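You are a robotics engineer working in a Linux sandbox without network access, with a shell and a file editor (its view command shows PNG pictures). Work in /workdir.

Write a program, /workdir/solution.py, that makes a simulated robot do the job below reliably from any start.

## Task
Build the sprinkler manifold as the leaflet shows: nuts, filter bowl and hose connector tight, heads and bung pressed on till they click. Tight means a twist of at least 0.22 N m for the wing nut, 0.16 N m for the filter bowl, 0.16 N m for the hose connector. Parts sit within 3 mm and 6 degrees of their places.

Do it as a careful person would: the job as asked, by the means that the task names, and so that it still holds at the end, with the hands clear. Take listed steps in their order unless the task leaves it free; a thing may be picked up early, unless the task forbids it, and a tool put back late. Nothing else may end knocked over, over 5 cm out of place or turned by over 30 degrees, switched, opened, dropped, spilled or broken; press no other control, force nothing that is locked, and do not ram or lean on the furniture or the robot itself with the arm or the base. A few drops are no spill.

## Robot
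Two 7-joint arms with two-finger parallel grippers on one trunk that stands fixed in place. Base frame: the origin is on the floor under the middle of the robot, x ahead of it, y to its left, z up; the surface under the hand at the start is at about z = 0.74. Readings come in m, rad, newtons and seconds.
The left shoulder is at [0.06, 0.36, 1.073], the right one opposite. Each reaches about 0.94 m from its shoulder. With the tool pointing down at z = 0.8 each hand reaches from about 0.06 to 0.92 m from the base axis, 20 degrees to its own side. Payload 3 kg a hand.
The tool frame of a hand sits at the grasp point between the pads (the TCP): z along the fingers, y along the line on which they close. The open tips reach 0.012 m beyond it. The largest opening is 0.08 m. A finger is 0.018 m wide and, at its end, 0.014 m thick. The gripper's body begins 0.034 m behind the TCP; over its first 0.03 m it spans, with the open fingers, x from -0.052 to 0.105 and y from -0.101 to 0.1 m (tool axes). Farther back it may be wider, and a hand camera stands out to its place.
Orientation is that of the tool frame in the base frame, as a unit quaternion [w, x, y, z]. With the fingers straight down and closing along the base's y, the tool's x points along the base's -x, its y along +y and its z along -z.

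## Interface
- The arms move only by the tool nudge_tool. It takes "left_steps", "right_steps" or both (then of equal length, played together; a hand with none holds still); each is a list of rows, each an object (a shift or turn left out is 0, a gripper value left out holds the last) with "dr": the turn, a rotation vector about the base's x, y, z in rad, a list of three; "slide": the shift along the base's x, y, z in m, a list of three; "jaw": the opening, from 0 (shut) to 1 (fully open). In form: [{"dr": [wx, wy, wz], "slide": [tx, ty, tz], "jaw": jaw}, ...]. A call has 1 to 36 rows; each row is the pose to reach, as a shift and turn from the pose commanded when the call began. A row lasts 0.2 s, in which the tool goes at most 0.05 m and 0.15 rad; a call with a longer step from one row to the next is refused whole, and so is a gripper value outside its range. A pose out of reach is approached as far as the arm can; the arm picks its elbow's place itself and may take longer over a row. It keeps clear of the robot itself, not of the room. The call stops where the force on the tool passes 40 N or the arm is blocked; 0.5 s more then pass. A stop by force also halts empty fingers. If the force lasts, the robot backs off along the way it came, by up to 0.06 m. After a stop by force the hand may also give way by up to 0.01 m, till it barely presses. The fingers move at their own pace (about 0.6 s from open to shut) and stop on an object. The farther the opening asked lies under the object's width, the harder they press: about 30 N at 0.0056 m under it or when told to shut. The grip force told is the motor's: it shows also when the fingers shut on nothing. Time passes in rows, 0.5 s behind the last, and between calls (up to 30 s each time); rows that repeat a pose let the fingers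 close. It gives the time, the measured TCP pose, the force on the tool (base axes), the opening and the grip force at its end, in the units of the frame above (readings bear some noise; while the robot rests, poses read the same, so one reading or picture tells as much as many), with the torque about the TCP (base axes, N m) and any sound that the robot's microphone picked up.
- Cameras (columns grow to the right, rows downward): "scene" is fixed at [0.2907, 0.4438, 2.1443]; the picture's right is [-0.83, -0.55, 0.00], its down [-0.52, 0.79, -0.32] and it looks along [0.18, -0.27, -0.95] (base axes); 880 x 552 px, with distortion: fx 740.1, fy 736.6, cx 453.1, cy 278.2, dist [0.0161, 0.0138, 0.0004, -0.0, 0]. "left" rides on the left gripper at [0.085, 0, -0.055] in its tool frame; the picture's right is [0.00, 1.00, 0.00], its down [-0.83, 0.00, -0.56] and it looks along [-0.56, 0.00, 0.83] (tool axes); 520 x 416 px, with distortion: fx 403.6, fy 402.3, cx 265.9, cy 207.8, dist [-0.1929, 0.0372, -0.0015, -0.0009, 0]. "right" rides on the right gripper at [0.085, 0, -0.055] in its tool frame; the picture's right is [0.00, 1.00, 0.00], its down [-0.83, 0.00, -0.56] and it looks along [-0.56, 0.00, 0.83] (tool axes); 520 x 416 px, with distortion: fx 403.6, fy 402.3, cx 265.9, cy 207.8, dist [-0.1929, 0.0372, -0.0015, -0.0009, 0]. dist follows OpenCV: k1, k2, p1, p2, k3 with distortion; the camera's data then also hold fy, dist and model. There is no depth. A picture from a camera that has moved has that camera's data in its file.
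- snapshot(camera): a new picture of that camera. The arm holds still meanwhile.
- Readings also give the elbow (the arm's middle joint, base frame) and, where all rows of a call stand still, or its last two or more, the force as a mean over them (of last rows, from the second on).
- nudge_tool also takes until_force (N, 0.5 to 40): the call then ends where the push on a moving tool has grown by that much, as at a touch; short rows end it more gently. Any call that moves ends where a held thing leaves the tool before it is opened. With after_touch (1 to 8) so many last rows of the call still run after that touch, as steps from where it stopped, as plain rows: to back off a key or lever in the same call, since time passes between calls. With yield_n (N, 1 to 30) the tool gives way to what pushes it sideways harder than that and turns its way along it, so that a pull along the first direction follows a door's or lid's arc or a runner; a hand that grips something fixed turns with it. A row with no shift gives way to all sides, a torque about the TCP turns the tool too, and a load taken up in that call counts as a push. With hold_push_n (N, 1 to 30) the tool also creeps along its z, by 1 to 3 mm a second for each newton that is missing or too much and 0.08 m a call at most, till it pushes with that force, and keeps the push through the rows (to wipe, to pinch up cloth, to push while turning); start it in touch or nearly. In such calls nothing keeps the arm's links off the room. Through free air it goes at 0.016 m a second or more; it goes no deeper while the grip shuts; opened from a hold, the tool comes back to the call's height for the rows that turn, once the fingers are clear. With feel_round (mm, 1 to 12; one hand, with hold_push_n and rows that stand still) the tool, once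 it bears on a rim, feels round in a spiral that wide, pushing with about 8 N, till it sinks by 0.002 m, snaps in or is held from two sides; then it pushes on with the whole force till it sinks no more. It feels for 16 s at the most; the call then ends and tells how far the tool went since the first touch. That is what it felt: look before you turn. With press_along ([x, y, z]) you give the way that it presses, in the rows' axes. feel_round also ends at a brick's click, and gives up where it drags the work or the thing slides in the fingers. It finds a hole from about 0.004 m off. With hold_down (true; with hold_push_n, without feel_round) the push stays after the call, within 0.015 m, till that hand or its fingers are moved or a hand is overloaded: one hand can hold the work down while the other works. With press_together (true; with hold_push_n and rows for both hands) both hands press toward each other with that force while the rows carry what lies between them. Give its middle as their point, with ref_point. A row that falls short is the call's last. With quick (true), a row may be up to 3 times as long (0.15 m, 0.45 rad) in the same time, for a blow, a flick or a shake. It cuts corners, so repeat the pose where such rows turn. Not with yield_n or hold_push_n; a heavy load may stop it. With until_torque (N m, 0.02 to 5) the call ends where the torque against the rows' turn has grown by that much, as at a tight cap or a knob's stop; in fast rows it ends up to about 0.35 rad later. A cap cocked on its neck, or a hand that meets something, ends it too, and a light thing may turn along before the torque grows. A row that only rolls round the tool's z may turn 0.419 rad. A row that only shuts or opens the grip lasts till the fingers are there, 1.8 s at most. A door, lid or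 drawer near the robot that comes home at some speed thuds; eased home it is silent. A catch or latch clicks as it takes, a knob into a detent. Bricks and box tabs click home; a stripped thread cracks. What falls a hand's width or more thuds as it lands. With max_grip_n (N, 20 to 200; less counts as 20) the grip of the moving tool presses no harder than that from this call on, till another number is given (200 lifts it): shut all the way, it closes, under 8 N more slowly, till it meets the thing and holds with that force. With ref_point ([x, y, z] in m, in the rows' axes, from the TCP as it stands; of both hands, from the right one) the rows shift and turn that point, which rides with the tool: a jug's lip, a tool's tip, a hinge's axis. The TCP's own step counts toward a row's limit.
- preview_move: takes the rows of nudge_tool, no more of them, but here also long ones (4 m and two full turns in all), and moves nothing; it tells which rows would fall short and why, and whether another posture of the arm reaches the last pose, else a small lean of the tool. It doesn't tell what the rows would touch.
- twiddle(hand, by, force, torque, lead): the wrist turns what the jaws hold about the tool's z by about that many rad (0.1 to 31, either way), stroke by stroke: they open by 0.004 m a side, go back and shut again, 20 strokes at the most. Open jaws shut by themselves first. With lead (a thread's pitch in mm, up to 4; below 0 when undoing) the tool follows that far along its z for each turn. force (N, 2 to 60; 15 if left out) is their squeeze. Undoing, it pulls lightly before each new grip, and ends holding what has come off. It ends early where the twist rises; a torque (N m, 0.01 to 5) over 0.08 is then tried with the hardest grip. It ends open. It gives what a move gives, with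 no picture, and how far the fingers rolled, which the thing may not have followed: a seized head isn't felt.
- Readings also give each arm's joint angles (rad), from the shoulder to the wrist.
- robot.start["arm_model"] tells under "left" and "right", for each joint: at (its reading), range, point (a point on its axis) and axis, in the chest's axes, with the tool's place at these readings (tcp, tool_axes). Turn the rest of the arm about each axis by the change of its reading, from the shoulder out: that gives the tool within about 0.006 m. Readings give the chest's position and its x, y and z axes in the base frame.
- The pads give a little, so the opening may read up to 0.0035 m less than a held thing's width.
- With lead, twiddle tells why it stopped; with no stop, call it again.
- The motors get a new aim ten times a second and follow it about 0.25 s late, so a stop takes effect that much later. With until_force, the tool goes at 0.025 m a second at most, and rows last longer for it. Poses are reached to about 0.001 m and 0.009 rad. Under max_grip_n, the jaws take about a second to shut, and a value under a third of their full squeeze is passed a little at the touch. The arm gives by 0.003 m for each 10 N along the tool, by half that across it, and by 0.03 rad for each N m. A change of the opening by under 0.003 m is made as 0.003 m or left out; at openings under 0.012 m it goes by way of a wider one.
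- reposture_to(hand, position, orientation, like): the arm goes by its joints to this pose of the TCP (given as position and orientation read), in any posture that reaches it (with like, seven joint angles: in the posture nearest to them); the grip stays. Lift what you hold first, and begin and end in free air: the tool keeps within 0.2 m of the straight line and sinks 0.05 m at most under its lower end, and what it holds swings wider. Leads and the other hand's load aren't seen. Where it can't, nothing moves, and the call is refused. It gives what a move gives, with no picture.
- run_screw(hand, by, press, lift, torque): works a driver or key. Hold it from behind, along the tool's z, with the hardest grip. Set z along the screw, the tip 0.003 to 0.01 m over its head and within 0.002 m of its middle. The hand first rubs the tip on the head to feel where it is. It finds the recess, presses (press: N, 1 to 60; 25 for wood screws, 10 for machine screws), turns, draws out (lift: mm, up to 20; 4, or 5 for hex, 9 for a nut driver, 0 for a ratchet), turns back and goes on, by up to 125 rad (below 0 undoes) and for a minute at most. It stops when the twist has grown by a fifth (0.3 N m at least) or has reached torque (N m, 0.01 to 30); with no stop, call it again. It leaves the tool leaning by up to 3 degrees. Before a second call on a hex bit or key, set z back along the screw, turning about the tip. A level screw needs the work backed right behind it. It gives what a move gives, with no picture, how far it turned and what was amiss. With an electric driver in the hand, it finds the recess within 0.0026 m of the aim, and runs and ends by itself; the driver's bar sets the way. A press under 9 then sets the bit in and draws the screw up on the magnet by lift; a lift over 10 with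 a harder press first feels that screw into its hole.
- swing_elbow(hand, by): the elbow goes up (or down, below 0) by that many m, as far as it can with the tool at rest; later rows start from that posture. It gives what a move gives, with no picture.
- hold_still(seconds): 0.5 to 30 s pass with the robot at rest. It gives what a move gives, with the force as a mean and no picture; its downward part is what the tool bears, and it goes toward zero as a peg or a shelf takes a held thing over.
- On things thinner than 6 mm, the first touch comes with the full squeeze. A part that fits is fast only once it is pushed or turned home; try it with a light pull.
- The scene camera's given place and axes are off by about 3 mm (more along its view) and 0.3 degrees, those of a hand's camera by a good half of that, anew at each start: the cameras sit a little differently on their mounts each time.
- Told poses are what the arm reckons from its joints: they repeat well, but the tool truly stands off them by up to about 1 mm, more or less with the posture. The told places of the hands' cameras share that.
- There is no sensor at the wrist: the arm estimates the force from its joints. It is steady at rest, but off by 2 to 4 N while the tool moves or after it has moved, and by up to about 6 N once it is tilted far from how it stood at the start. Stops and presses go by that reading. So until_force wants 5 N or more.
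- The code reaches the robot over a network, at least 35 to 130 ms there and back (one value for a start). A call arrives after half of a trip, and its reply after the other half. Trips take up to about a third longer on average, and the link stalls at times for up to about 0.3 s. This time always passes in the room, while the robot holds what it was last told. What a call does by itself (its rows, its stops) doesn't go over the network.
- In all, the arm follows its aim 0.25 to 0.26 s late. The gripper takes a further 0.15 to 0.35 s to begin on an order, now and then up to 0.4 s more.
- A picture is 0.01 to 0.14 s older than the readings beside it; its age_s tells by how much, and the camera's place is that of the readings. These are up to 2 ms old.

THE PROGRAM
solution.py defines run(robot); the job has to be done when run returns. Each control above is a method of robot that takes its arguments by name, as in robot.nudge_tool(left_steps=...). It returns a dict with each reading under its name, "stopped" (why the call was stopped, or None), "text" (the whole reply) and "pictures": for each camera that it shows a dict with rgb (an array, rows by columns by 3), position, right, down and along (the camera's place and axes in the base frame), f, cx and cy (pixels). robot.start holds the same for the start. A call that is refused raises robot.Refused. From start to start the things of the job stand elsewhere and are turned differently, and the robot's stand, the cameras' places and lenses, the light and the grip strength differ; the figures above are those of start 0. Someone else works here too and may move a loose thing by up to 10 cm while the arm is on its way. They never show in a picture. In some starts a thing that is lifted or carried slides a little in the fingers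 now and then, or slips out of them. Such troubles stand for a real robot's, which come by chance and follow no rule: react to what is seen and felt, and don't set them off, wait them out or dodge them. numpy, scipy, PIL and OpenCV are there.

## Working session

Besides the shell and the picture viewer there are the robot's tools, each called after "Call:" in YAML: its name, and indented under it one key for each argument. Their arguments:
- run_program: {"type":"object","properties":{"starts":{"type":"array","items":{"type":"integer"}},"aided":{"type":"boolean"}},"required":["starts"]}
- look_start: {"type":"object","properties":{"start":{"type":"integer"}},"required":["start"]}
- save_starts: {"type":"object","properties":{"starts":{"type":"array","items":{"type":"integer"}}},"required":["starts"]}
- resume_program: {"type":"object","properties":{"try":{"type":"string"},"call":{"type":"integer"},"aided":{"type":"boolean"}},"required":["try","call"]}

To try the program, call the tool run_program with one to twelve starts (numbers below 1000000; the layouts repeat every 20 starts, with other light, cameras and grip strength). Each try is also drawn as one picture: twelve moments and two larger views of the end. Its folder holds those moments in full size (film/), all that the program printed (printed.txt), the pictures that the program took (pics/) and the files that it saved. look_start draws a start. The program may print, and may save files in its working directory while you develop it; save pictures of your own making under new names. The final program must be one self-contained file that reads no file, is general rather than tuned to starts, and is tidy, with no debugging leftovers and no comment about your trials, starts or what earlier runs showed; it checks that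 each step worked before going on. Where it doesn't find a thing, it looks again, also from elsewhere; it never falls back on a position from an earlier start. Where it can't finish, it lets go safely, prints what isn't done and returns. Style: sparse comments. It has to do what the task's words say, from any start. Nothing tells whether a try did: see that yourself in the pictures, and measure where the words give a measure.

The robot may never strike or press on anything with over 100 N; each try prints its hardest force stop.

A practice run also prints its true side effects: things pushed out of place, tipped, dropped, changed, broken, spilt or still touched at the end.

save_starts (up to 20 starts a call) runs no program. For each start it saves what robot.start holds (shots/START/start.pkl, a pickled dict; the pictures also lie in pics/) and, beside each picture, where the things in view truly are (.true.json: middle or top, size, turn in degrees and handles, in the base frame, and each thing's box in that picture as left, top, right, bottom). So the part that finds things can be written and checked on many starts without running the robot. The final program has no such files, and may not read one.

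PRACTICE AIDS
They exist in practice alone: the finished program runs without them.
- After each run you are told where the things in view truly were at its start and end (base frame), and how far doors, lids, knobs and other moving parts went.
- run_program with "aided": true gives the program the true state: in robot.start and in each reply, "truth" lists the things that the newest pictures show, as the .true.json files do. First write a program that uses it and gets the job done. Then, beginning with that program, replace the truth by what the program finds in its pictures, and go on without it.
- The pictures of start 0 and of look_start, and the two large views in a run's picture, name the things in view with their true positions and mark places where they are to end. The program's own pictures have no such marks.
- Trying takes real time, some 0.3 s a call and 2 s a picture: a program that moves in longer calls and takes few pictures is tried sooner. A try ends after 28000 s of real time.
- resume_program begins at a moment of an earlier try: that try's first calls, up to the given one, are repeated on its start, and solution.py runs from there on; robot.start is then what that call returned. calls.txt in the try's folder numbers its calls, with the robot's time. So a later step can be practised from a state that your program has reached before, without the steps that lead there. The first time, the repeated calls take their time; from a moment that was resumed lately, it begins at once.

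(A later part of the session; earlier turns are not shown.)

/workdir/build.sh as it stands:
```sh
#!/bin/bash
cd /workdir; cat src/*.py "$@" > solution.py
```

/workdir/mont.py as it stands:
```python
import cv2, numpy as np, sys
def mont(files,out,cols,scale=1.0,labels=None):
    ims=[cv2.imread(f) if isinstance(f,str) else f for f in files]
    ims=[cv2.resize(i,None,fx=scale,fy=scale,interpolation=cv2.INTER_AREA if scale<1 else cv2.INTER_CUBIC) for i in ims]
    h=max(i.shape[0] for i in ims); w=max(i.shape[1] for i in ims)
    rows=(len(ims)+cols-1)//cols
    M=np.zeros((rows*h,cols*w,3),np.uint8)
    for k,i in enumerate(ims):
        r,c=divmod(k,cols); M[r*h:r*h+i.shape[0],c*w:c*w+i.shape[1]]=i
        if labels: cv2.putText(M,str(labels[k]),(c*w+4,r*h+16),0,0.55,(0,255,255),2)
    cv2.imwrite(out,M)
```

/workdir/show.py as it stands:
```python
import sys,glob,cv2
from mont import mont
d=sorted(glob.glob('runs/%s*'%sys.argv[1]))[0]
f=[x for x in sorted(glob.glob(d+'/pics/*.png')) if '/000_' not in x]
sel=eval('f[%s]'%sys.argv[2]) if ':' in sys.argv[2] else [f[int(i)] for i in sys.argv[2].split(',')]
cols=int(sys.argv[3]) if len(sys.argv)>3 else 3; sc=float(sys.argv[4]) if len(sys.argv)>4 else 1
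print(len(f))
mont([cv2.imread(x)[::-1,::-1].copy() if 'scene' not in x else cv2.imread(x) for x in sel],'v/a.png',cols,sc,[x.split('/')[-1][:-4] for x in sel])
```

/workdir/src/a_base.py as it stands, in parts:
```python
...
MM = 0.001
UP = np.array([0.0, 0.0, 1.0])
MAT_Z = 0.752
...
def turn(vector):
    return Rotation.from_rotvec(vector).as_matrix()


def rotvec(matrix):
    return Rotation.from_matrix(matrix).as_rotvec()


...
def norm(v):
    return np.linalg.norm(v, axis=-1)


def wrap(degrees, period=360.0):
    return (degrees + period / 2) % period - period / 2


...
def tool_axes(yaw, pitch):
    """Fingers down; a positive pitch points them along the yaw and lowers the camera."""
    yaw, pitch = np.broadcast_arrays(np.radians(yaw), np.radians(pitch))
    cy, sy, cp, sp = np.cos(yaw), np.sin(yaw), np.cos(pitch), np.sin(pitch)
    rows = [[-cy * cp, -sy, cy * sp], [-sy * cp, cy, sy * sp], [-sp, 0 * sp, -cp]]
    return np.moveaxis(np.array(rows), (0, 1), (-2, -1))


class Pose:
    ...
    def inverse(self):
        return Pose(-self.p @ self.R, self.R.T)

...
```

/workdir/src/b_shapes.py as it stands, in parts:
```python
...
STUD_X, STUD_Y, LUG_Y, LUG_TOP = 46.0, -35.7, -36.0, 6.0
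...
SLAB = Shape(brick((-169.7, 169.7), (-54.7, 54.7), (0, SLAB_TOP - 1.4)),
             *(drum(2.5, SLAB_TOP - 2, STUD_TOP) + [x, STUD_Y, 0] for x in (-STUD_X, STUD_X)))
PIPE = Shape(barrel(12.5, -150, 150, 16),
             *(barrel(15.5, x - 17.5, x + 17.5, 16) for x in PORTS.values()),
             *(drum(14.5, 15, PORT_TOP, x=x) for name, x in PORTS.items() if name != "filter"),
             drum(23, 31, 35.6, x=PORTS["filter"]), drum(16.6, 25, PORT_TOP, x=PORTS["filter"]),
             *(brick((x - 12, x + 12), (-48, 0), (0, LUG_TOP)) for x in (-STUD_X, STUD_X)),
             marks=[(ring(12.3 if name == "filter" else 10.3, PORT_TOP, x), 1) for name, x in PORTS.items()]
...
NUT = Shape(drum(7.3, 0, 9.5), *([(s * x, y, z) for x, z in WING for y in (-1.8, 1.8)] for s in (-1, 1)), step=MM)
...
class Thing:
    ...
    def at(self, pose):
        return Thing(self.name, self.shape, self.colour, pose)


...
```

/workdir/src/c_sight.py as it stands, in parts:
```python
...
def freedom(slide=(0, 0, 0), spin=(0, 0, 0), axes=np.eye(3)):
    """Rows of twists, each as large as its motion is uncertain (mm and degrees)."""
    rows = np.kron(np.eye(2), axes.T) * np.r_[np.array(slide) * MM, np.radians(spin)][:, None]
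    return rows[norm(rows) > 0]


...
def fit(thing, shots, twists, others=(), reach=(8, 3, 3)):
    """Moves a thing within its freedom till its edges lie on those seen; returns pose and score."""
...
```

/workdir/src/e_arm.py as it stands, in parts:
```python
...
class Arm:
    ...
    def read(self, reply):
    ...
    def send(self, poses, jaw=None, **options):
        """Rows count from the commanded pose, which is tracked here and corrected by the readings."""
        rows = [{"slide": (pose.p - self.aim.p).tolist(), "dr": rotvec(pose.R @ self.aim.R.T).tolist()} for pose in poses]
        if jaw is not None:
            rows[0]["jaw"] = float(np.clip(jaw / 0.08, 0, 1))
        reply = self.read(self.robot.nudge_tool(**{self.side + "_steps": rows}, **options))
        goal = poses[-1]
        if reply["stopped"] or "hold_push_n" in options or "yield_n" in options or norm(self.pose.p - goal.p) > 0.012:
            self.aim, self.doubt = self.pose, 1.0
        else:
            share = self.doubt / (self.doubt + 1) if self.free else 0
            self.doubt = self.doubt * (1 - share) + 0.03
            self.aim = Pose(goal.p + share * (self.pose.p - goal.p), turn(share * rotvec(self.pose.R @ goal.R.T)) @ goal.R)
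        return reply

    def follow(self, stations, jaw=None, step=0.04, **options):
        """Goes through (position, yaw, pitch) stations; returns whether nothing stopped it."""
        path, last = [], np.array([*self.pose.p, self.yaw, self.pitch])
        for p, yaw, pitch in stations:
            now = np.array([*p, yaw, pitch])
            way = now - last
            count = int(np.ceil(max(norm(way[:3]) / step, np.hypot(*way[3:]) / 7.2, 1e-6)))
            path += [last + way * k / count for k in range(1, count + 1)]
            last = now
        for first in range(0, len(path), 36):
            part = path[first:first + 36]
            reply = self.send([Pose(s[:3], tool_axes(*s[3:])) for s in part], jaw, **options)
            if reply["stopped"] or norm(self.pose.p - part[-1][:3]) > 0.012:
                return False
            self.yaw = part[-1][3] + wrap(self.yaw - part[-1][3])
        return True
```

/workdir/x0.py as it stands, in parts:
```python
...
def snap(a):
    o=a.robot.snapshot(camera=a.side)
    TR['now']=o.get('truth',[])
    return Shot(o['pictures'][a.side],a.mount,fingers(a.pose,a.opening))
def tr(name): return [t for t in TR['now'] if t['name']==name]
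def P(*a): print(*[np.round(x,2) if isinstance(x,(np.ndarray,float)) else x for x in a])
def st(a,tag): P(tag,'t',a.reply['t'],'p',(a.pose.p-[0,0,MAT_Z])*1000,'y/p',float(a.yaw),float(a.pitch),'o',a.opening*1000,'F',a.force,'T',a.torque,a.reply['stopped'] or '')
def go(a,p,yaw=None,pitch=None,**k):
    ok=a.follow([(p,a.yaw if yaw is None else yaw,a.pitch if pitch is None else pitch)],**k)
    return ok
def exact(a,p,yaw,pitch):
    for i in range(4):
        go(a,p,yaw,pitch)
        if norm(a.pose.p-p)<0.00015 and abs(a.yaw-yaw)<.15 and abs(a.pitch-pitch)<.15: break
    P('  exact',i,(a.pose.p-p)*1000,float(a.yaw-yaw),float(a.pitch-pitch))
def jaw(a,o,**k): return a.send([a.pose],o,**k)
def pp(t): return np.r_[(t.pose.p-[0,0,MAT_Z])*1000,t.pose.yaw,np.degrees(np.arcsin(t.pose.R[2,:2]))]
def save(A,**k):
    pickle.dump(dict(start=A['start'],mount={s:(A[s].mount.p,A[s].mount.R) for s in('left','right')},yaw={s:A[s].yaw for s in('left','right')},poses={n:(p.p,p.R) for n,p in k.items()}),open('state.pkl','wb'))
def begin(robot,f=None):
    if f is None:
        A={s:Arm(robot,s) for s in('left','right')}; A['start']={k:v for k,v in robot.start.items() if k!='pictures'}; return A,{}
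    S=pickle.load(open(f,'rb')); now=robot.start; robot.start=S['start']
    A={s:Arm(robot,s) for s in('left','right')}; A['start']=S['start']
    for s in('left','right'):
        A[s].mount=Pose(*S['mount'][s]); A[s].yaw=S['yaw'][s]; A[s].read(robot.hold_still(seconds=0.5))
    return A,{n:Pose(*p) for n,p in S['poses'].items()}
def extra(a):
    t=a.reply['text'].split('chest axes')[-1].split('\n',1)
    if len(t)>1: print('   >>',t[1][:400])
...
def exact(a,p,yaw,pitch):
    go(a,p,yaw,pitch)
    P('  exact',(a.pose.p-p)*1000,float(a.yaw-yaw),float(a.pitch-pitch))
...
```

```bash
cd /workdir && sed -i "s/A\[s\].read(robot.hold_still(seconds=0.5))/A[s].read(robot.hold_still(seconds=0.5)); A[s].aim=A[s].pose/" x0.py && ./build.sh x0.py x2.py
```

```text
(no output)
```

Call:
resume_program:
  try: "010_start3"
  call: 45
  aided: true

```text
start 3: the program ran to its end; ended at 81 s after 24 calls; force stops 0; side effects: none; picture: runs/014_start3/film.png
truly, at the start (base frame, m): manifold pipe middle [0.5, 0.001, 0.775], turned -95.0 degrees; rubber grommet middle [0.45, -0.403, 0.763], turned -4.0 degrees; long riser middle [0.655, -0.308, 0.818], turned -95.0 degrees; rubber grommet middle [0.427, -0.283, 0.763], turned -141.0 degrees; short riser middle [0.609, -0.33, 0.792], turned -18.0 degrees; rubber grommet middle [0.519, -0.45, 0.763], turned -9.0 degrees; medium riser middle [0.661, -0.249, 0.808], turned -95.0 degrees; filter screen middle [0.604, 0.317, 0.779], turned 92.0 degrees; wing nut middle [0.568, 0.244, 0.759], turned -169.0 degrees; wing nut middle [0.484, 0.299, 0.759], turned 69.0 degrees; red sprinkler head middle [0.595, -0.376, 0.765], turned 173.0 degrees; green sprinkler head middle [0.423, -0.357, 0.765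], turned -102.0 degrees; blue sprinkler head middle [0.701, -0.443, 0.765], turned -123.0 degrees; filter bowl middle [0.698, 0.404, 0.773], turned -138.0 degrees; hose connector middle [0.527, 0.364, 0.768], turned 47.0 degrees; flushing bung middle [0.538, 0.202, 0.765], turned -119.0 degrees
truly, at the end (base frame, m): manifold pipe middle [0.635, -0.012, 0.8], turned -95.0 degrees; rubber grommet middle [0.45, -0.403, 0.763], turned -4.0 degrees; long riser middle [0.655, -0.308, 0.818], turned -95.0 degrees; rubber grommet middle [0.427, -0.283, 0.763], turned -141.0 degrees; short riser middle [0.609, -0.33, 0.792], turned -18.0 degrees; rubber grommet middle [0.519, -0.45, 0.763], turned -9.0 degrees; medium riser middle [0.661, -0.249, 0.808], turned -95.0 degrees; wing nut middle [0.568, 0.244, 0.759], turned -169.0 degrees; wing nut middle [0.497, 0.001, 0.761], turned 90.0 degrees; red sprinkler head middle [0.595, -0.376, 0.765], turned 173.0 degrees; green sprinkler head middle [0.423, -0.357, 0.765], turned -102.0 degrees; blue sprinkler head middle [0.701, -0.443, 0.765], turned -123.0 degrees; hose connector middle [0.527, 0.364, 0.768], turned 47.0 degrees; flushing bung middle [0.538, 0.202, 0.765], turned -119.0 degrees; mounting slab middle [0.647, -0.011, 0.775], turned -95.0 degrees; manifold work board middle [0.737, -0.02, 0.746], turned -95.0 degrees
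wing nut 0 0.68 [484.13 299.54 759.  ] [ 0.93 -0.36  0.  ]
wing nut 180 0.26 [483.57 300.02 759.  ] [-0.92  0.39  0.  ]
rooms [0. 0. 3. 0. 0. 0. 0.] [-21, -21, -21, -201, -201, -201, -201]
  exact [ 0.51 -0.53 -0.45] -0.05 -0.1
down t 64.8 p [490.7 297.2  16. ] y/p -20.92 -44.93 o 43.7 F [-2.2 -0.2 -1.5] T [ 0.22 -0.26  0.04] 
grip t 66.2 p [490.6 297.2  16.1] y/p -20.92 -44.93 o 32.6 F [-2.1 -0.2 -1.7] T [ 0.21 -0.24  0.03] 
up t 67.5 p [490.4 297.   96.2] y/p -20.83 -45.09 o 32.6 F [-2.5  0.9 -1. ] T [ 0.2  -0.49  0.07] 
0.82 [-1.25 -0.04  1.28] [ 0.48 -0.87 -0.48]
[0.]
  exact [ 0.09 -0.4  -0.19] 0.17 0.03
set t 76.0 p [488.2   1.2  16.4] y/p 0.17 45.03 o 32.6 F [-1.8  1.   0.7] T [ 0.14 -0.1  -0.1 ] stopped in row 7 (left hand): the force on the tool changed by as much as was asked; the commanded pose now lies on the row's line, as far along as the tool got
[497.29   1.06 751.92]
[{'name': 'wing nut', 'centre': [0.568, 0.244, 0.759], 'size': [0.034, 0.015, 0.019], 'yaw': -169.0, 'tilt': 90, 'foot_top_z': [0.752, 0.767]}, {'name': 'wing nut', 'centre': [0.497, 0.001, 0.761], 'size': [0.034, 0.015, 0.019], 'yaw': 90.0, 'tilt': 0, 'foot_top_z': [0.752, 0.771]}]
0.64 [497.03   1.08   0.    90.16   0.     0.  ]
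```

```bash
cd /workdir && ./py show.py 014 2: 4 0.9; tail -1 runs/014_start3/calls.txt
```

```text
9
69 80.5 s snapshot
```

View /workdir/v/a.png

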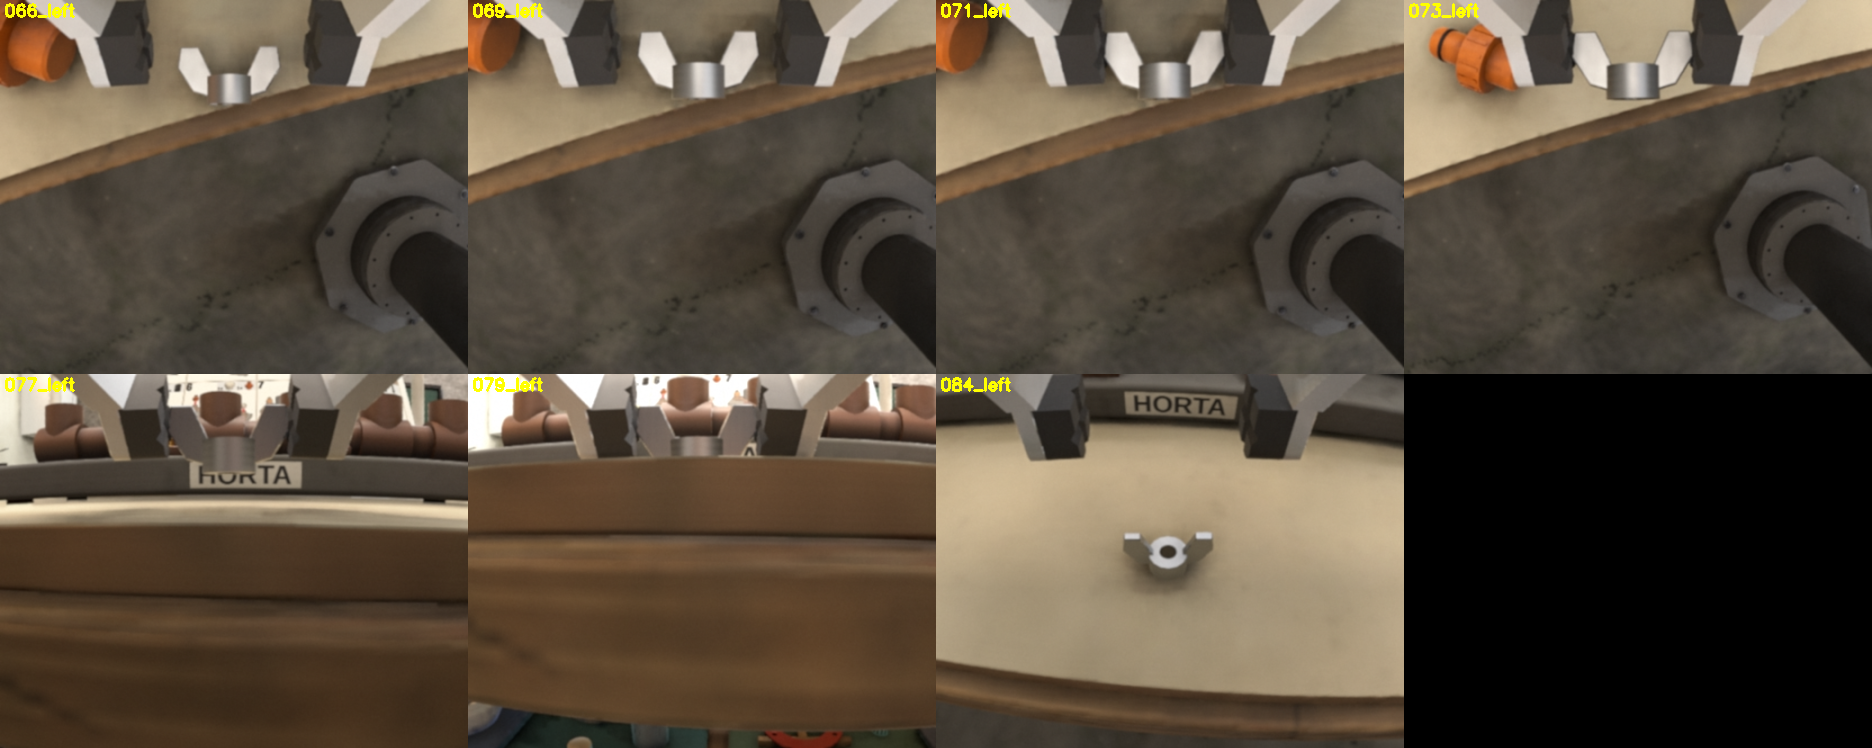

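```bash
cd /workdir && cat > x2.py <<'E'
def run(robot):
    A,S=begin(robot,'/workdir/runs/014_start3/state.pkl'); a=A['left']
    slab=Thing('slab',SLAB,None,S['slab']); pipe=Thing('pipe',PIPE,None,S['pipe']); nut=Thing('nut',NUT,None,S['nut'])
    g=nut.pose([0,0,0.019]); yaw=wrap(nut.pose.yaw-90,180)
    go(a,g,yaw,0,step=0.01); jaw(a,0,max_grip_n=30); st(a,'grip')
    rel=a.pose.inverse()*nut.pose; s=snap(a)
    nut.pose,sc=fit(nut,[s],freedom((1.5,1.5,0),(0,0,3))); rel=a.pose.inverse()*nut.pose; P(sc,rel.p*1000,pp(nut))
    go(a,g+UP*0.07); yaw=slab.pose.yaw+90
    top=slab.pose(np.array([-46,STUD_Y,47])*MM)
    go(a,top+UP*0.05,yaw,0); s=snap(a)
    slab.pose,sc=fit(slab,[s],freedom((1,1,0),(0,0,.2)),[pipe,nut.at(a.pose*rel)]); P(sc,pp(slab))
    top=slab.pose(np.array([-46,STUD_Y,47])*MM); g=top-tool_axes(yaw,0)@rel.p
    exact(a,g+UP*0.004,yaw,0); snap(a); a.free=False
    go(a,g-UP*0.02,step=0.001,until_force=5); st(a,'touch'); extra(a); P('nut',((a.pose*rel).p-top)*1000); snap(a)
    a.send([a.aim]*5,hold_push_n=5); st(a,'push'); extra(a); P('nut',((a.pose*rel).p-top)*1000)
    for d in (20,-20,-20,-20):
        go(a,a.aim.p,a.yaw+d,0,hold_push_n=5); st(a,'turn'); extra(a); P('nut',((a.pose*rel).p-top)*1000)
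    snap(a)
    jaw(a,0.04); go(a,a.pose.p+UP*0.04); go(a,a.pose.p,yaw,0); snap(a); print(tr('wing nut'))
    save(A,pipe=S['pipe'],slab=slab.pose)
E
./build.sh x0.py x2.py
```

```text
(no output)
```

Call:
resume_program:
  try: "014_start3"
  call: 69
  aided: true

```text
start 3: the program ran to its end; ended at 104 s after 22 calls; force stops 0; side effects: none; picture: runs/015_start3/film.png
truly, at the start (base frame, m): manifold pipe middle [0.5, 0.001, 0.775], turned -95.0 degrees; rubber grommet middle [0.45, -0.403, 0.763], turned -4.0 degrees; long riser middle [0.655, -0.308, 0.818], turned -95.0 degrees; rubber grommet middle [0.427, -0.283, 0.763], turned -141.0 degrees; short riser middle [0.609, -0.33, 0.792], turned -18.0 degrees; rubber grommet middle [0.519, -0.45, 0.763], turned -9.0 degrees; medium riser middle [0.661, -0.249, 0.808], turned -95.0 degrees; filter screen middle [0.604, 0.317, 0.779], turned 92.0 degrees; wing nut middle [0.568, 0.244, 0.759], turned -169.0 degrees; wing nut middle [0.484, 0.299, 0.759], turned 69.0 degrees; red sprinkler head middle [0.595, -0.376, 0.765], turned 173.0 degrees; green sprinkler head middle [0.423, -0.357, 0.765], turned -102.0 degrees; blue sprinkler head middle [0.701, -0.443, 0.765], turned -123.0 degrees; filter bowl middle [0.698, 0.404, 0.773], turned -138.0 degrees; hose connector middle [0.527, 0.364, 0.768], turned 47.0 degrees; flushing bung middle [0.538, 0.202, 0.765], turned -119.0 degrees
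truly, at the end (base frame, m): manifold pipe middle [0.635, -0.011, 0.8], turned -95.0 degrees; rubber grommet middle [0.45, -0.403, 0.763], turned -4.0 degrees; long riser middle [0.655, -0.308, 0.818], turned -95.0 degrees; rubber grommet middle [0.427, -0.283, 0.763], turned -141.0 degrees; short riser middle [0.609, -0.33, 0.792], turned -18.0 degrees; rubber grommet middle [0.519, -0.45, 0.763], turned -9.0 degrees; medium riser middle [0.661, -0.249, 0.808], turned -95.0 degrees; filter screen middle [0.604, 0.317, 0.779], turned 92.0 degrees; wing nut middle [0.568, 0.244, 0.759], turned -169.0 degrees; wing nut middle [0.615, 0.037, 0.798], turned -3.0 degrees; red sprinkler head middle [0.595, -0.376, 0.765], turned 173.0 degrees; green sprinkler head middle [0.423, -0.357, 0.765], turned -102.0 degrees; blue sprinkler head middle [0.701, -0.443, 0.765], turned -123.0 degrees; filter bowl middle [0.698, 0.404, 0.773], turned -138.0 degrees; hose connector middle [0.527, 0.364, 0.768], turned 47.0 degrees; flushing bung middle [0.538, 0.202, 0.765], turned -119.0 degrees
grip t 85.9 p [497.1   0.9  18.7] y/p 0.23 -0.12 o 32.9 F [0.6 1.  0.1] T [-0.08 -0.11  0.  ] 
0.62 [-0.05  0.48 18.7 ] [497.11   1.3    0.    90.46   0.     0.  ]
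0.74 [646.67 -11.36   0.   -95.04   0.     0.  ]
  exact [-0.15 -0.62  0.3 ] 0.26 -0.0
touch t 93.1 p [614.9  37.1  55.8] y/p -4.81 -0.12 o 32.9 F [-0.2  1.1  0.5] T [-0.05 -0.16 -0.02] stopped in row 15 (left hand): the force on the tool changed by as much as was asked; the commanded pose now lies on the row's line, as far along as the tool got
   >> stopped in row 15 (left hand): the force on the tool changed by as much as was asked; the commanded pose now lies on the row's line, as far along as the tool got
nut [-0.19  0.02 -9.9 ]
push t 94.9 p [614.9  37.1  55.8] y/p -4.93 -0.0 o 32.9 F [-1.7  2.1  4.5] T [-0.05 -0.12 -0.07] 
nut [-0.15 -0.02 -9.9 ]
turn t 97.0 p [615.2  37.2  55.5] y/p 15.29 0.02 o 31.9 F [-1.5  1.2  3.4] T [ 0.23 -0.13  0.13] 
nut [ -0.03   0.12 -10.2 ]
turn t 98.2 p [615.3  37.1  55.5] y/p -4.36 0.11 o 31.9 F [-1.8  1.1  3.9] T [ 0.1  -0.15  0.04] 
nut [ 2.80e-01  1.00e-02 -1.02e+01]
turn t 99.4 p [614.1  37.5  55.5] y/p -24.01 -0.02 o 31.4 F [-5.8  1.8  3.9] T [ 0.25 -0.24  0.16] 
nut [ -0.8    0.36 -10.2 ]
turn t 100.5 p [614.3  37.3  53.8] y/p -29.55 -0.14 o 13.9 F [ 3.8  1.9 -1.5] T [ 0.05 -0.04 -0.02] stopped in row 3 (left hand): the held thing left the tool; the commanded pose is now the measured one
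   >> stopped in row 3 (left hand): the held thing left the tool; the commanded pose is now the measured one
nut [ -0.59   0.14 -11.9 ]
[{'name': 'wing nut', 'centre': [0.568, 0.244, 0.759], 'size': [0.034, 0.015, 0.019], 'yaw': -169.0, 'tilt': 90, 'foot_top_z': [0.752, 0.767]}, {'name': 'wing nut', 'centre': [0.615, 0.037, 0.798], 'size': [0.034, 0.015, 0.019], 'yaw': -3.0, 'tilt': 0, 'foot_top_z': [0.789, 0.808]}]
```

```bash
cd /workdir && ./py show.py 015 0: 3 1; tail -22 runs/015_start3/calls.txt | tr '\n' ';'
```

```text
7
70 81.7 s hold_still;71 82.8 s hold_still;72 84.5 s nudge_tool;73 85.9 s nudge_tool;74 86.0 s snapshot;75 87.0 s nudge_tool;76 88.4 s nudge_tool;77 88.5 s snapshot;78 89.3 s nudge_tool;79 89.4 s snapshot;80 93.1 s nudge_tool;81 93.2 s snapshot;82 94.9 s nudge_tool;83 97.0 s nudge_tool;84 98.2 s nudge_tool;85 99.4 s nudge_tool;86 100.5 s nudge_tool;87 100.5 s snapshot;88 101.7 s nudge_tool;89 102.7 s nudge_tool;90 104.1 s nudge_tool;91 104.2 s snapshot;
```

View /workdir/v/a.png

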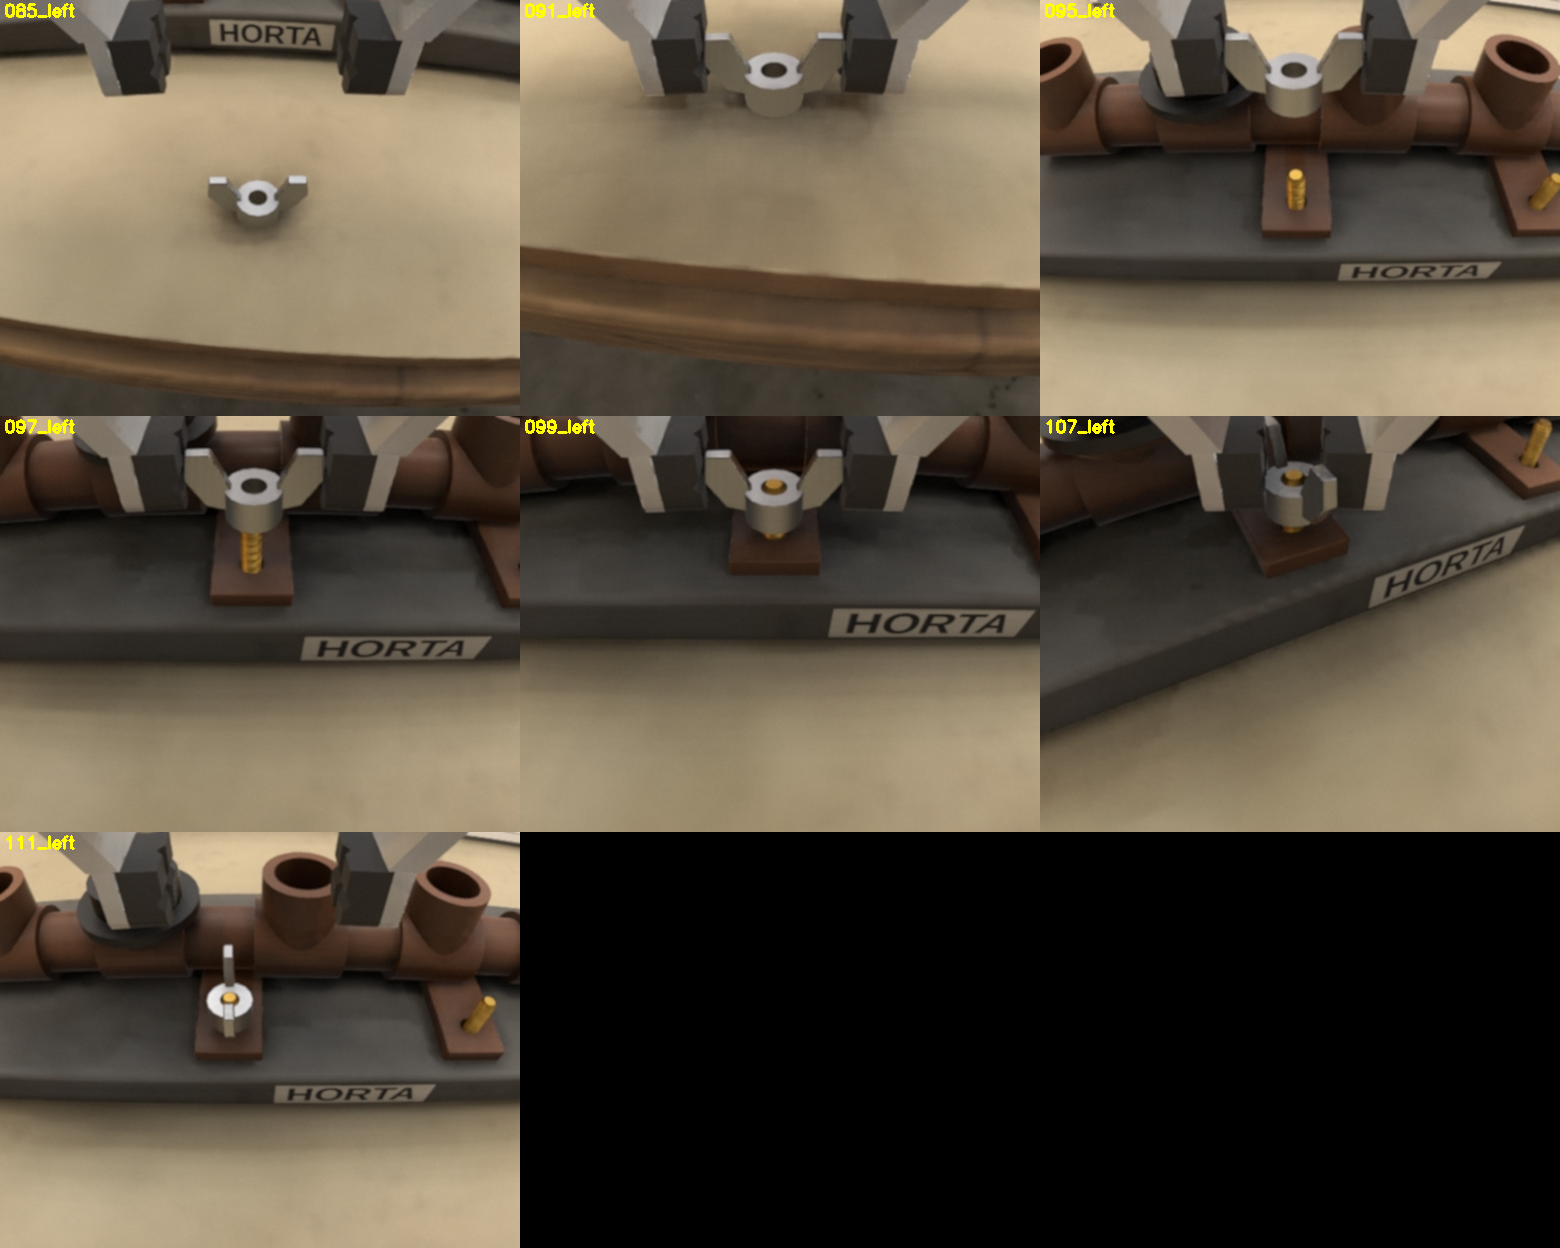

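```bash
cd /workdir
cat >> x0.py <<'E'
def roll(a,deg,step=15,dz=0,**k):
    n=int(np.ceil(abs(deg)/step)); b=a.aim
    return a.send([Pose(b.p+UP*dz*i/n,turn(-b.axis*np.radians(deg*i/n))@b.R) for i in range(1,n+1)],**k)
def mean(a):
    a.read(a.robot.hold_still(seconds=0.5)); return np.r_[a.force,a.torque@a.pose.axis]
E
cat > x2.py <<'E'
def run(robot):
    A,S=begin(robot,'/workdir/runs/015_start3/state.pkl'); a=A['left']
    slab=Thing('slab',SLAB,None,S['slab']); pipe=Thing('pipe',PIPE,None,S['pipe'])
    at=lambda z,v=0: slab.pose(np.array([-46,STUD_Y+v,25+z+12])*MM)
    yaw=-3
    for z,v in ((23.5,0),(26,0),(28.5,0),(28.5,-8)):
        jaw(a,0.014); go(a,at(z,v),yaw,0,step=0.01); jaw(a,0,max_grip_n=20); P(z,v,a.opening*1000,a.force)
    jaw(a,0.014); go(a,at(40),yaw+90,0); jaw(a,0.008); P(a.opening*1000); go(a,at(40),yaw+180,0)
    a.free=False; z=23
    go(a,at(z),yaw+180,0,step=0.002,until_force=6); st(a,'in')
    for i in range(16):
        if i and i%2==0:
            snap(a); t=[t for t in tr('wing nut') if t['tilt']<45][0]; z=(t['foot_top_z'][0]-MAT_Z)*1000-25+11; P(t['foot_top_z'],t['yaw'])
            go(a,at(40)); roll(a,360,22); go(a,at(z),step=0.002,until_force=6); st(a,'in')
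        roll(a,-180,8,until_torque=0.12); st(a,'roll')
        if a.reply['stopped']: break
    snap(a); print(tr('wing nut'))
    save(A,pipe=S['pipe'],slab=slab.pose)
E
./build.sh x0.py x2.py
```

```text
(no output)
```

Call:
resume_program:
  try: "015_start3"
  call: 91
  aided: true

```text
start 3: the program crashed; ended at 130 s after 19 calls; force stops 0; side effects: none; picture: runs/016_start3/film.png
truly, at the start (base frame, m): manifold pipe middle [0.5, 0.001, 0.775], turned -95.0 degrees; rubber grommet middle [0.45, -0.403, 0.763], turned -4.0 degrees; long riser middle [0.655, -0.308, 0.818], turned -95.0 degrees; rubber grommet middle [0.427, -0.283, 0.763], turned -141.0 degrees; short riser middle [0.609, -0.33, 0.792], turned -18.0 degrees; rubber grommet middle [0.519, -0.45, 0.763], turned -9.0 degrees; medium riser middle [0.661, -0.249, 0.808], turned -95.0 degrees; filter screen middle [0.604, 0.317, 0.779], turned 92.0 degrees; wing nut middle [0.568, 0.244, 0.759], turned -169.0 degrees; wing nut middle [0.484, 0.299, 0.759], turned 69.0 degrees; red sprinkler head middle [0.595, -0.376, 0.765], turned 173.0 degrees; green sprinkler head middle [0.423, -0.357, 0.765], turned -102.0 degrees; blue sprinkler head middle [0.701, -0.443, 0.765], turned -123.0 degrees; filter bowl middle [0.698, 0.404, 0.773], turned -138.0 degrees; hose connector middle [0.527, 0.364, 0.768], turned 47.0 degrees; flushing bung middle [0.538, 0.202, 0.765], turned -119.0 degrees
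truly, at the end (base frame, m): manifold pipe middle [0.635, -0.011, 0.8], turned -95.0 degrees; rubber grommet middle [0.45, -0.403, 0.763], turned -4.0 degrees; long riser middle [0.655, -0.308, 0.818], turned -95.0 degrees; rubber grommet middle [0.427, -0.283, 0.763], turned -141.0 degrees; short riser middle [0.609, -0.33, 0.792], turned -18.0 degrees; rubber grommet middle [0.519, -0.45, 0.763], turned -9.0 degrees; medium riser middle [0.661, -0.249, 0.808], turned -95.0 degrees; wing nut middle [0.568, 0.244, 0.759], turned -169.0 degrees; wing nut middle [0.615, 0.038, 0.798], turned -4.0 degrees; red sprinkler head middle [0.595, -0.376, 0.765], turned 173.0 degrees; green sprinkler head middle [0.423, -0.357, 0.765], turned -102.0 degrees; blue sprinkler head middle [0.701, -0.443, 0.765], turned -123.0 degrees; flushing bung middle [0.538, 0.202, 0.765], turned -119.0 degrees; mounting slab middle [0.647, -0.011, 0.775], turned -95.0 degrees; manifold work board middle [0.737, -0.02, 0.746], turned -95.0 degrees; manifold leaflet middle [0.919, -0.036, 0.885], turned -95.0 degrees
23.5 0 2.2 [-3.2  0.1  1. ]
26 0 2.2 [0.5 1.2 1.4]
28.5 0 0.0 [-1.3  1.6  1.6]
28.5 -8 1.9 [-0.3  1.3 -0.5]
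12.7
Traceback (most recent call last):
  File "solution.py", line 610, in run
    go(a,at(z),yaw+180,0,step=0.002,until_force=6); st(a,'in')
    ~~^^^^^^^^^^^^^^^^^^^^^^^^^^^^^^^^^^^^^^^^^^^^
  File "solution.py", line 548, in go
    ok=a.follow([(p,a.yaw if yaw is None else yaw,a.pitch if pitch is None else pitch)],**k)
  File "solution.py", line 523, in follow
    reply = self.send([Pose(s[:3], tool_axes(*s[3:])) for s in part], jaw, **options)
  File "solution.py", line 502, in send
    reply = self.read(self.robot.nudge_tool(**{self.side + "_steps": rows}, **options))
                      ~~~~~~~~~~~~~~~~~~~~~^^^^^^^^^^^^^^^^^^^^^^^^^^^^^^^^^^^^^^^^^^^
Refused: row 1 steps farther than a row can; nothing moved
```

```bash
cd /workdir && python3 - <<'E'
s=open('src/e_arm.py').read()
s=s.replace('''        if reply["stopped"] or "hold_push_n" in options or "yield_n" in options or norm(self.pose.p - goal.p) > 0.012:''','''        self.short = norm(self.pose.p - goal.p) > 0.012 or norm(rotvec(self.pose.R @ goal.R.T)) > 0.06
        if reply["stopped"] or self.short or "hold_push_n" in options or "yield_n" in options:''')
s=s.replace('if reply["stopped"] or norm(self.pose.p - part[-1][:3]) > 0.012:','if reply["stopped"] or self.short:')
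open('src/e_arm.py','w').write(s)
E
cat > x2.py <<'E'
def run(robot):
    A,S=begin(robot,'/workdir/runs/015_start3/state.pkl'); a=A['left']
    slab=Thing('slab',SLAB,None,S['slab']); pipe=Thing('pipe',PIPE,None,S['pipe'])
    at=lambda z,v=0: slab.pose(np.array([-46,STUD_Y+v,25+z+12])*MM)
    yaw=-3; z=23
    jaw(a,0.008); go(a,at(40),yaw,0); P(a.opening*1000)
    a.free=False
    for i in range(16):
        go(a,at(z),yaw,0,step=0.003,until_force=6); st(a,'in')
        roll(a,-180,8,until_torque=0.12); st(a,'roll'); stop=a.reply['stopped']
        go(a,a.pose.p+UP*0.018); go(a,at(40),yaw,0); snap(a)
        t=min(tr('wing nut'),key=lambda t:t['tilt']); z=(t['foot_top_z'][0]-MAT_Z)*1000-25+11; P(t['foot_top_z'],t['yaw'])
        if stop: break
        yaw=wrap(t['yaw'],180)
    save(A,pipe=S['pipe'],slab=slab.pose)
E
./build.sh x0.py x2.py
```

```text
(no output)
```

Call:
resume_program:
  try: "015_start3"
  call: 91
  aided: true

```text
start 3: the program ran to its end; ended at 128 s after 14 calls; force stops 0; side effects: none; picture: runs/017_start3/film.png
truly, at the start (base frame, m): manifold pipe middle [0.5, 0.001, 0.775], turned -95.0 degrees; rubber grommet middle [0.45, -0.403, 0.763], turned -4.0 degrees; long riser middle [0.655, -0.308, 0.818], turned -95.0 degrees; rubber grommet middle [0.427, -0.283, 0.763], turned -141.0 degrees; short riser middle [0.609, -0.33, 0.792], turned -18.0 degrees; rubber grommet middle [0.519, -0.45, 0.763], turned -9.0 degrees; medium riser middle [0.661, -0.249, 0.808], turned -95.0 degrees; filter screen middle [0.604, 0.317, 0.779], turned 92.0 degrees; wing nut middle [0.568, 0.244, 0.759], turned -169.0 degrees; wing nut middle [0.484, 0.299, 0.759], turned 69.0 degrees; red sprinkler head middle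 [0.595, -0.376, 0.765], turned 173.0 degrees; green sprinkler head middle [0.423, -0.357, 0.765], turned -102.0 degrees; blue sprinkler head middle [0.701, -0.443, 0.765], turned -123.0 degrees; filter bowl middle [0.698, 0.404, 0.773], turned -138.0 degrees; hose connector middle [0.527, 0.364, 0.768], turned 47.0 degrees; flushing bung middle [0.538, 0.202, 0.765], turned -119.0 degrees
truly, at the end (base frame, m): manifold pipe middle [0.635, -0.011, 0.8], turned -95.0 degrees; rubber grommet middle [0.45, -0.403, 0.763], turned -4.0 degrees; long riser middle [0.655, -0.308, 0.818], turned -95.0 degrees; rubber grommet middle [0.427, -0.283, 0.763], turned -141.0 degrees; short riser middle [0.609, -0.33, 0.792], turned -18.0 degrees; rubber grommet middle [0.519, -0.45, 0.763], turned -9.0 degrees; medium riser middle [0.661, -0.249, 0.808], turned -95.0 degrees; filter screen middle [0.604, 0.317, 0.779], turned 92.0 degrees; wing nut middle [0.568, 0.244, 0.759], turned -169.0 degrees; wing nut middle [0.615, 0.037, 0.798], turned -173.0 degrees; red sprinkler head middle [0.595, -0.376, 0.765], turned 173.0 degrees; green sprinkler head middle [0.423, -0.357, 0.765], turned -102.0 degrees; blue sprinkler head middle [0.701, -0.443, 0.765], turned -123.0 degrees; filter bowl middle [0.698, 0.404, 0.773], turned -138.0 degrees; hose connector middle [0.527, 0.364, 0.768], turned 47.0 degrees; flushing bung middle [0.538, 0.202, 0.765], turned -119.0 degrees
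8.4
in t 111.7 p [615.1  37.6  60. ] y/p -2.86 -0.35 o 8.4 F [-0.3  1.3  1.1] T [-0.02 -0.11  0.09] 
roll t 116.9 p [615.1  37.5  60.3] y/p -182.86 0.11 o 8.2 F [ 0.5  1.5 -0.3] T [-0.13 -0.18  0.08] 
[0.788, 0.807] -170.0
in t 125.4 p [615.8  37.3  59.1] y/p 9.87 -0.22 o 7.7 F [-0.3  1.8  0.3] T [-0.11 -0.08 -0.05] 
roll t 126.5 p [615.8  37.5  59.4] y/p -0.46 -0.23 o 7.7 F [ 1.   0.7 -0.5] T [0.04 0.01 0.  ] stopped in row 3 (left hand): the torque grew by the amount asked; the commanded pose is now the measured one
[0.788, 0.807] -173.0
```

```bash
cd /workdir && tail -1 runs/017_start3/calls.txt; cat > x2.py <<'E'
def run(robot):
    A,S=begin(robot,'/workdir/runs/017_start3/state.pkl'); a=A['left']
    slab=Thing('slab',SLAB,None,S['slab']); pipe=Thing('pipe',PIPE,None,S['pipe'])
    at=lambda z,v=0: slab.pose(np.array([-46,STUD_Y+v,25+z+12])*MM)
    yaw=7; z=22
    a.free=False
    o=[]
    for d in [-4]*8+[4]*8: roll(a,d,2); o.append(a.torque[2])
    P('air',np.array(o))
    for i in range(16):
        go(a,at(z),yaw,0,step=0.003,until_force=6)
        roll(a,-190,8,until_torque=0.25); st(a,'roll'); stop=a.reply['stopped']
        if stop: break
        go(a,a.pose.p+UP*0.018); go(a,at(40),yaw,0); snap(a)
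        t=min(tr('wing nut'),key=lambda t:t['tilt']); z=(t['foot_top_z'][0]-MAT_Z)*1000-25+11; P(t['foot_top_z'],t['yaw'])
        yaw=wrap(t['yaw'],180)
    save(A,pipe=S['pipe'],slab=slab.pose)
    o=[]
    for i in range(30):
        roll(a,-2,1); o.append((a.yaw,a.torque[2],a.opening*1000)); extra(a)
        if abs(a.torque[2])>1.5: break
    P(np.array(o).T)
    go(a,a.pose.p+UP*0.018); snap(a); print(tr('wing nut'))
E
./build.sh x0.py x2.py
```

```text
105 128.4 s snapshot
```

Call:
resume_program:
  try: "017_start3"
  call: 105
  aided: true

```text
start 3: the program ran to its end; ended at 244 s after 130 calls; force stops 0; side effects: none; picture: runs/018_start3/film.png
truly, at the start (base frame, m): manifold pipe middle [0.5, 0.001, 0.775], turned -95.0 degrees; rubber grommet middle [0.45, -0.403, 0.763], turned -4.0 degrees; long riser middle [0.655, -0.308, 0.818], turned -95.0 degrees; rubber grommet middle [0.427, -0.283, 0.763], turned -141.0 degrees; short riser middle [0.609, -0.33, 0.792], turned -18.0 degrees; rubber grommet middle [0.519, -0.45, 0.763], turned -9.0 degrees; medium riser middle [0.661, -0.249, 0.808], turned -95.0 degrees; filter screen middle [0.604, 0.317, 0.779], turned 92.0 degrees; wing nut middle [0.568, 0.244, 0.759], turned -169.0 degrees; wing nut middle [0.484, 0.299, 0.759], turned 69.0 degrees; red sprinkler head middle [0.595, -0.376, 0.765], turned 173.0 degrees; green sprinkler head middle [0.423, -0.357, 0.765], turned -102.0 degrees; blue sprinkler head middle [0.701, -0.443, 0.765], turned -123.0 degrees; filter bowl middle [0.698, 0.404, 0.773], turned -138.0 degrees; hose connector middle [0.527, 0.364, 0.768], turned 47.0 degrees; flushing bung middle [0.538, 0.202, 0.765], turned -119.0 degrees
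truly, at the end (base frame, m): manifold pipe middle [0.635, -0.011, 0.8], turned -95.0 degrees; rubber grommet middle [0.45, -0.403, 0.763], turned -4.0 degrees; long riser middle [0.655, -0.308, 0.818], turned -95.0 degrees; rubber grommet middle [0.427, -0.283, 0.763], turned -141.0 degrees; short riser middle [0.609, -0.33, 0.792], turned -18.0 degrees; rubber grommet middle [0.519, -0.45, 0.763], turned -9.0 degrees; medium riser middle [0.661, -0.249, 0.808], turned -95.0 degrees; filter screen middle [0.604, 0.317, 0.779], turned 92.0 degrees; wing nut middle [0.568, 0.244, 0.759], turned -169.0 degrees; wing nut middle [0.615, 0.037, 0.797], turned 10.0 degrees; red sprinkler head middle [0.595, -0.376, 0.765], turned 173.0 degrees; green sprinkler head middle [0.423, -0.357, 0.765], turned -102.0 degrees; blue sprinkler head middle [0.701, -0.443, 0.765], turned -123.0 degrees; filter bowl middle [0.698, 0.404, 0.773], turned -138.0 degrees; hose connector middle [0.527, 0.364, 0.768], turned 47.0 degrees; flushing bung middle [0.538, 0.202, 0.765], turned -119.0 degrees
.788, 0.807] 10.0
roll t 176.6 p [614.2  38.2 165.7] y/p 81.33 0.41 o 7.7 F [ 0.4 -0.5  0.6] T [ 0.08 -0.12  0.09] 
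[0.788, 0.807] 10.0
roll t 179.9 p [614.3  38.5 183.4] y/p 81.24 0.41 o 7.7 F [0.  1.3 0.1] T [-0.01 -0.08 -0.01] 
[0.788, 0.807] 10.0
roll t 183.4 p [614.3  39.  201.3] y/p 81.33 0.41 o 7.7 F [-0.7  1.2 -0.3] T [ 0.02 -0.16 -0.08] 
[0.788, 0.807] 10.0
roll t 186.9 p [614.4  38.7 218.8] y/p 81.81 0.41 o 7.7 F [0.4 0.9 0.5] T [-0.05 -0.12  0.01] 
[0.788, 0.807] 10.0
roll t 190.5 p [613.   39.2 235.8] y/p 81.81 0.41 o 7.7 F [-1.1  0.1  0.6] T [ 0.01 -0.25  0.04] 
[0.788, 0.807] 10.0
roll t 193.9 p [611.6  39.6 252.7] y/p 81.81 0.48 o 7.7 F [-1.2  0.5  0.4] T [ 0.06 -0.24 -0.08] 
[0.788, 0.807] 10.0
roll t 197.5 p [611.9  39.8 270.9] y/p 81.81 0.41 o 7.7 F [-0.7  1.8 -0.2] T [-0.09 -0.25  0.06] 
[0.788, 0.807] 10.0
roll t 202.5 p [611.4  40.5 287.2] y/p 81.81 0.41 o 7.7 F [-0.1  0.4  1.6] T [ 0.01 -0.1  -0.07] 
[0.788, 0.807] 10.0
roll t 206.0 p [610.8  41.1 304.3] y/p 81.81 0.41 o 7.7 F [-0.4  1.   1.4] T [-0.05 -0.2   0.19] 
[0.788, 0.807] 10.0
roll t 209.6 p [611.7  43.5 312.8] y/p 82.46 0.37 o 7.7 F [-0.4  1.   0.8] T [-0.06 -0.18 -0.01] 
[0.788, 0.807] 10.0
[[ 8.246e+01  8.246e+01  8.246e+01  8.246e+01  8.246e+01  8.246e+01
   8.246e+01  8.246e+01  8.246e+01  8.246e+01  8.246e+01  8.246e+01
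   8.246e+01  8.246e+01  8.246e+01  8.246e+01  8.246e+01  8.246e+01
   8.189e+01  8.189e+01  8.189e+01  8.189e+01  8.189e+01  8.189e+01
   8.189e+01  8.140e+01  8.140e+01  8.140e+01  8.140e+01  8.140e+01]
 [-2.000e-02 -6.000e-02 -2.000e-02  1.200e-01  7.000e-02  6.000e-02
   6.000e-02 -2.000e-02 -5.000e-02 -1.300e-01 -7.000e-02  5.000e-02
   8.000e-02  4.000e-02 -7.000e-02 -3.000e-02 -4.000e-02 -3.000e-02
  -1.000e-02  5.000e-02  1.500e-01  1.800e-01 -1.000e-02  1.000e-02
   1.100e-01  4.000e-02  8.000e-02  4.000e-02  1.000e-02  1.000e-02]
 [ 7.700e+00  7.700e+00  7.700e+00  7.700e+00  7.700e+00  7.700e+00
   7.700e+00  7.700e+00  7.700e+00  7.700e+00  7.700e+00  7.700e+00
   7.700e+00  7.700e+00  7.700e+00  7.700e+00  7.700e+00  7.700e+00
   7.700e+00  7.700e+00  7.700e+00  7.700e+00  7.700e+00  7.700e+00
   7.700e+00  7.700e+00  7.700e+00  7.700e+00  7.700e+00  7.700e+00]]
[{'name': 'wing nut', 'centre': [0.568, 0.244, 0.759], 'size': [0.034, 0.015, 0.019], 'yaw': -169.0, 'tilt': 90, 'foot_top_z': [0.752, 0.767]}, {'name': 'wing nut', 'centre': [0.615, 0.037, 0.797], 'size': [0.034, 0.015, 0.019], 'yaw': 10.0, 'tilt': 0, 'foot_top_z': [0.788, 0.807]}]
```

```bash
cd /workdir && head -c 1300 runs/018_start3/printed.txt; sed -n '124,136p' runs/018_start3/calls.txt | tr '\n' ';'
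```

```text
air [ 0.    0.07  0.08  0.06  0.21  0.09  0.03  0.01  0.05  0.06  0.09  0.02
  0.2   0.08 -0.05 -0.01]
roll t 153.8 p [615.3  37.4  58.5] y/p 176.68 0.35 o 8.2 F [-0.4  1.3  0.2] T [-0.17 -0.1   0.04] 
[0.788, 0.807] 10.0
roll t 160.0 p [614.8  37.7  75.6] y/p 81.24 0.48 o 7.7 F [-0.9  0.   1.3] T [ 0.19 -0.19  0.02] 
[0.788, 0.807] 10.0
roll t 163.3 p [614.5  37.5  93.4] y/p 81.24 0.48 o 7.7 F [-0.4 -1.5  0.7] T [ 0.16 -0.19  0.03] 
[0.788, 0.807] 10.0
roll t 166.6 p [614.9  37.8 111.8] y/p 81.24 0.41 o 7.7 F [-0.7 -0.2  0.8] T [ 0.13 -0.23 -0.03] 
[0.788, 0.807] 10.0
roll t 169.9 p [614.6  37.9 129.8] y/p 81.33 0.41 o 7.7 F [ 0.3  0.  -0.8] T [ 0.13 -0.17  0.08] 
[0.788, 0.807] 10.0
roll t 173.2 p [614.3  38.2 147.6] y/p 81.33 0.41 o 7.7 F [-0.3  0.2 -0.6] T [ 0.04 -0.18  0.02] 
[0.788, 0.807] 10.0
roll t 176.6 p [614.2  38.2 165.7] y/p 81.33 0.41 o 7.7 F [ 0.4 -0.5  0.6] T [ 0.08 -0.12  0.09] 
[0.788, 0.807] 10.0
roll t 179.9 p [614.3  38.5 183.4] y/p 81.24 0.41 o 7.7 F [0.  1.3 0.1] T [-0.01 -0.08 -0.01] 
[0.788, 0.807] 10.0
roll t 183.4 p [614.3  39.  201.3] y/p 81.33 0.41 o 7.7 F [-0.7  1.2 -0.3] T [ 0.02 -0.16 -0.08] 
[0.788, 0.807] 10.0
roll t 186.9 p [614.4  38.7 218.8] y/p 81.81 0.41 o 7.7 F [0.4 0.9 0.5] T [-0.05 -0.12  0.01] 
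[0.788, 0.807] 10.0
roll t 190.5 p [613.  124 148.4 s nudge_tool;125 153.8 s nudge_tool;126 154.6 s nudge_tool;127 158.3 s nudge_tool;128 158.4 s snapshot;129 159.2 s nudge_tool;130 160.0 s nudge_tool;131 160.8 s nudge_tool;132 161.6 s nudge_tool;133 161.7 s snapshot;134 162.5 s nudge_tool;135 163.3 s nudge_tool;136 164.1 s nudge_tool;
```

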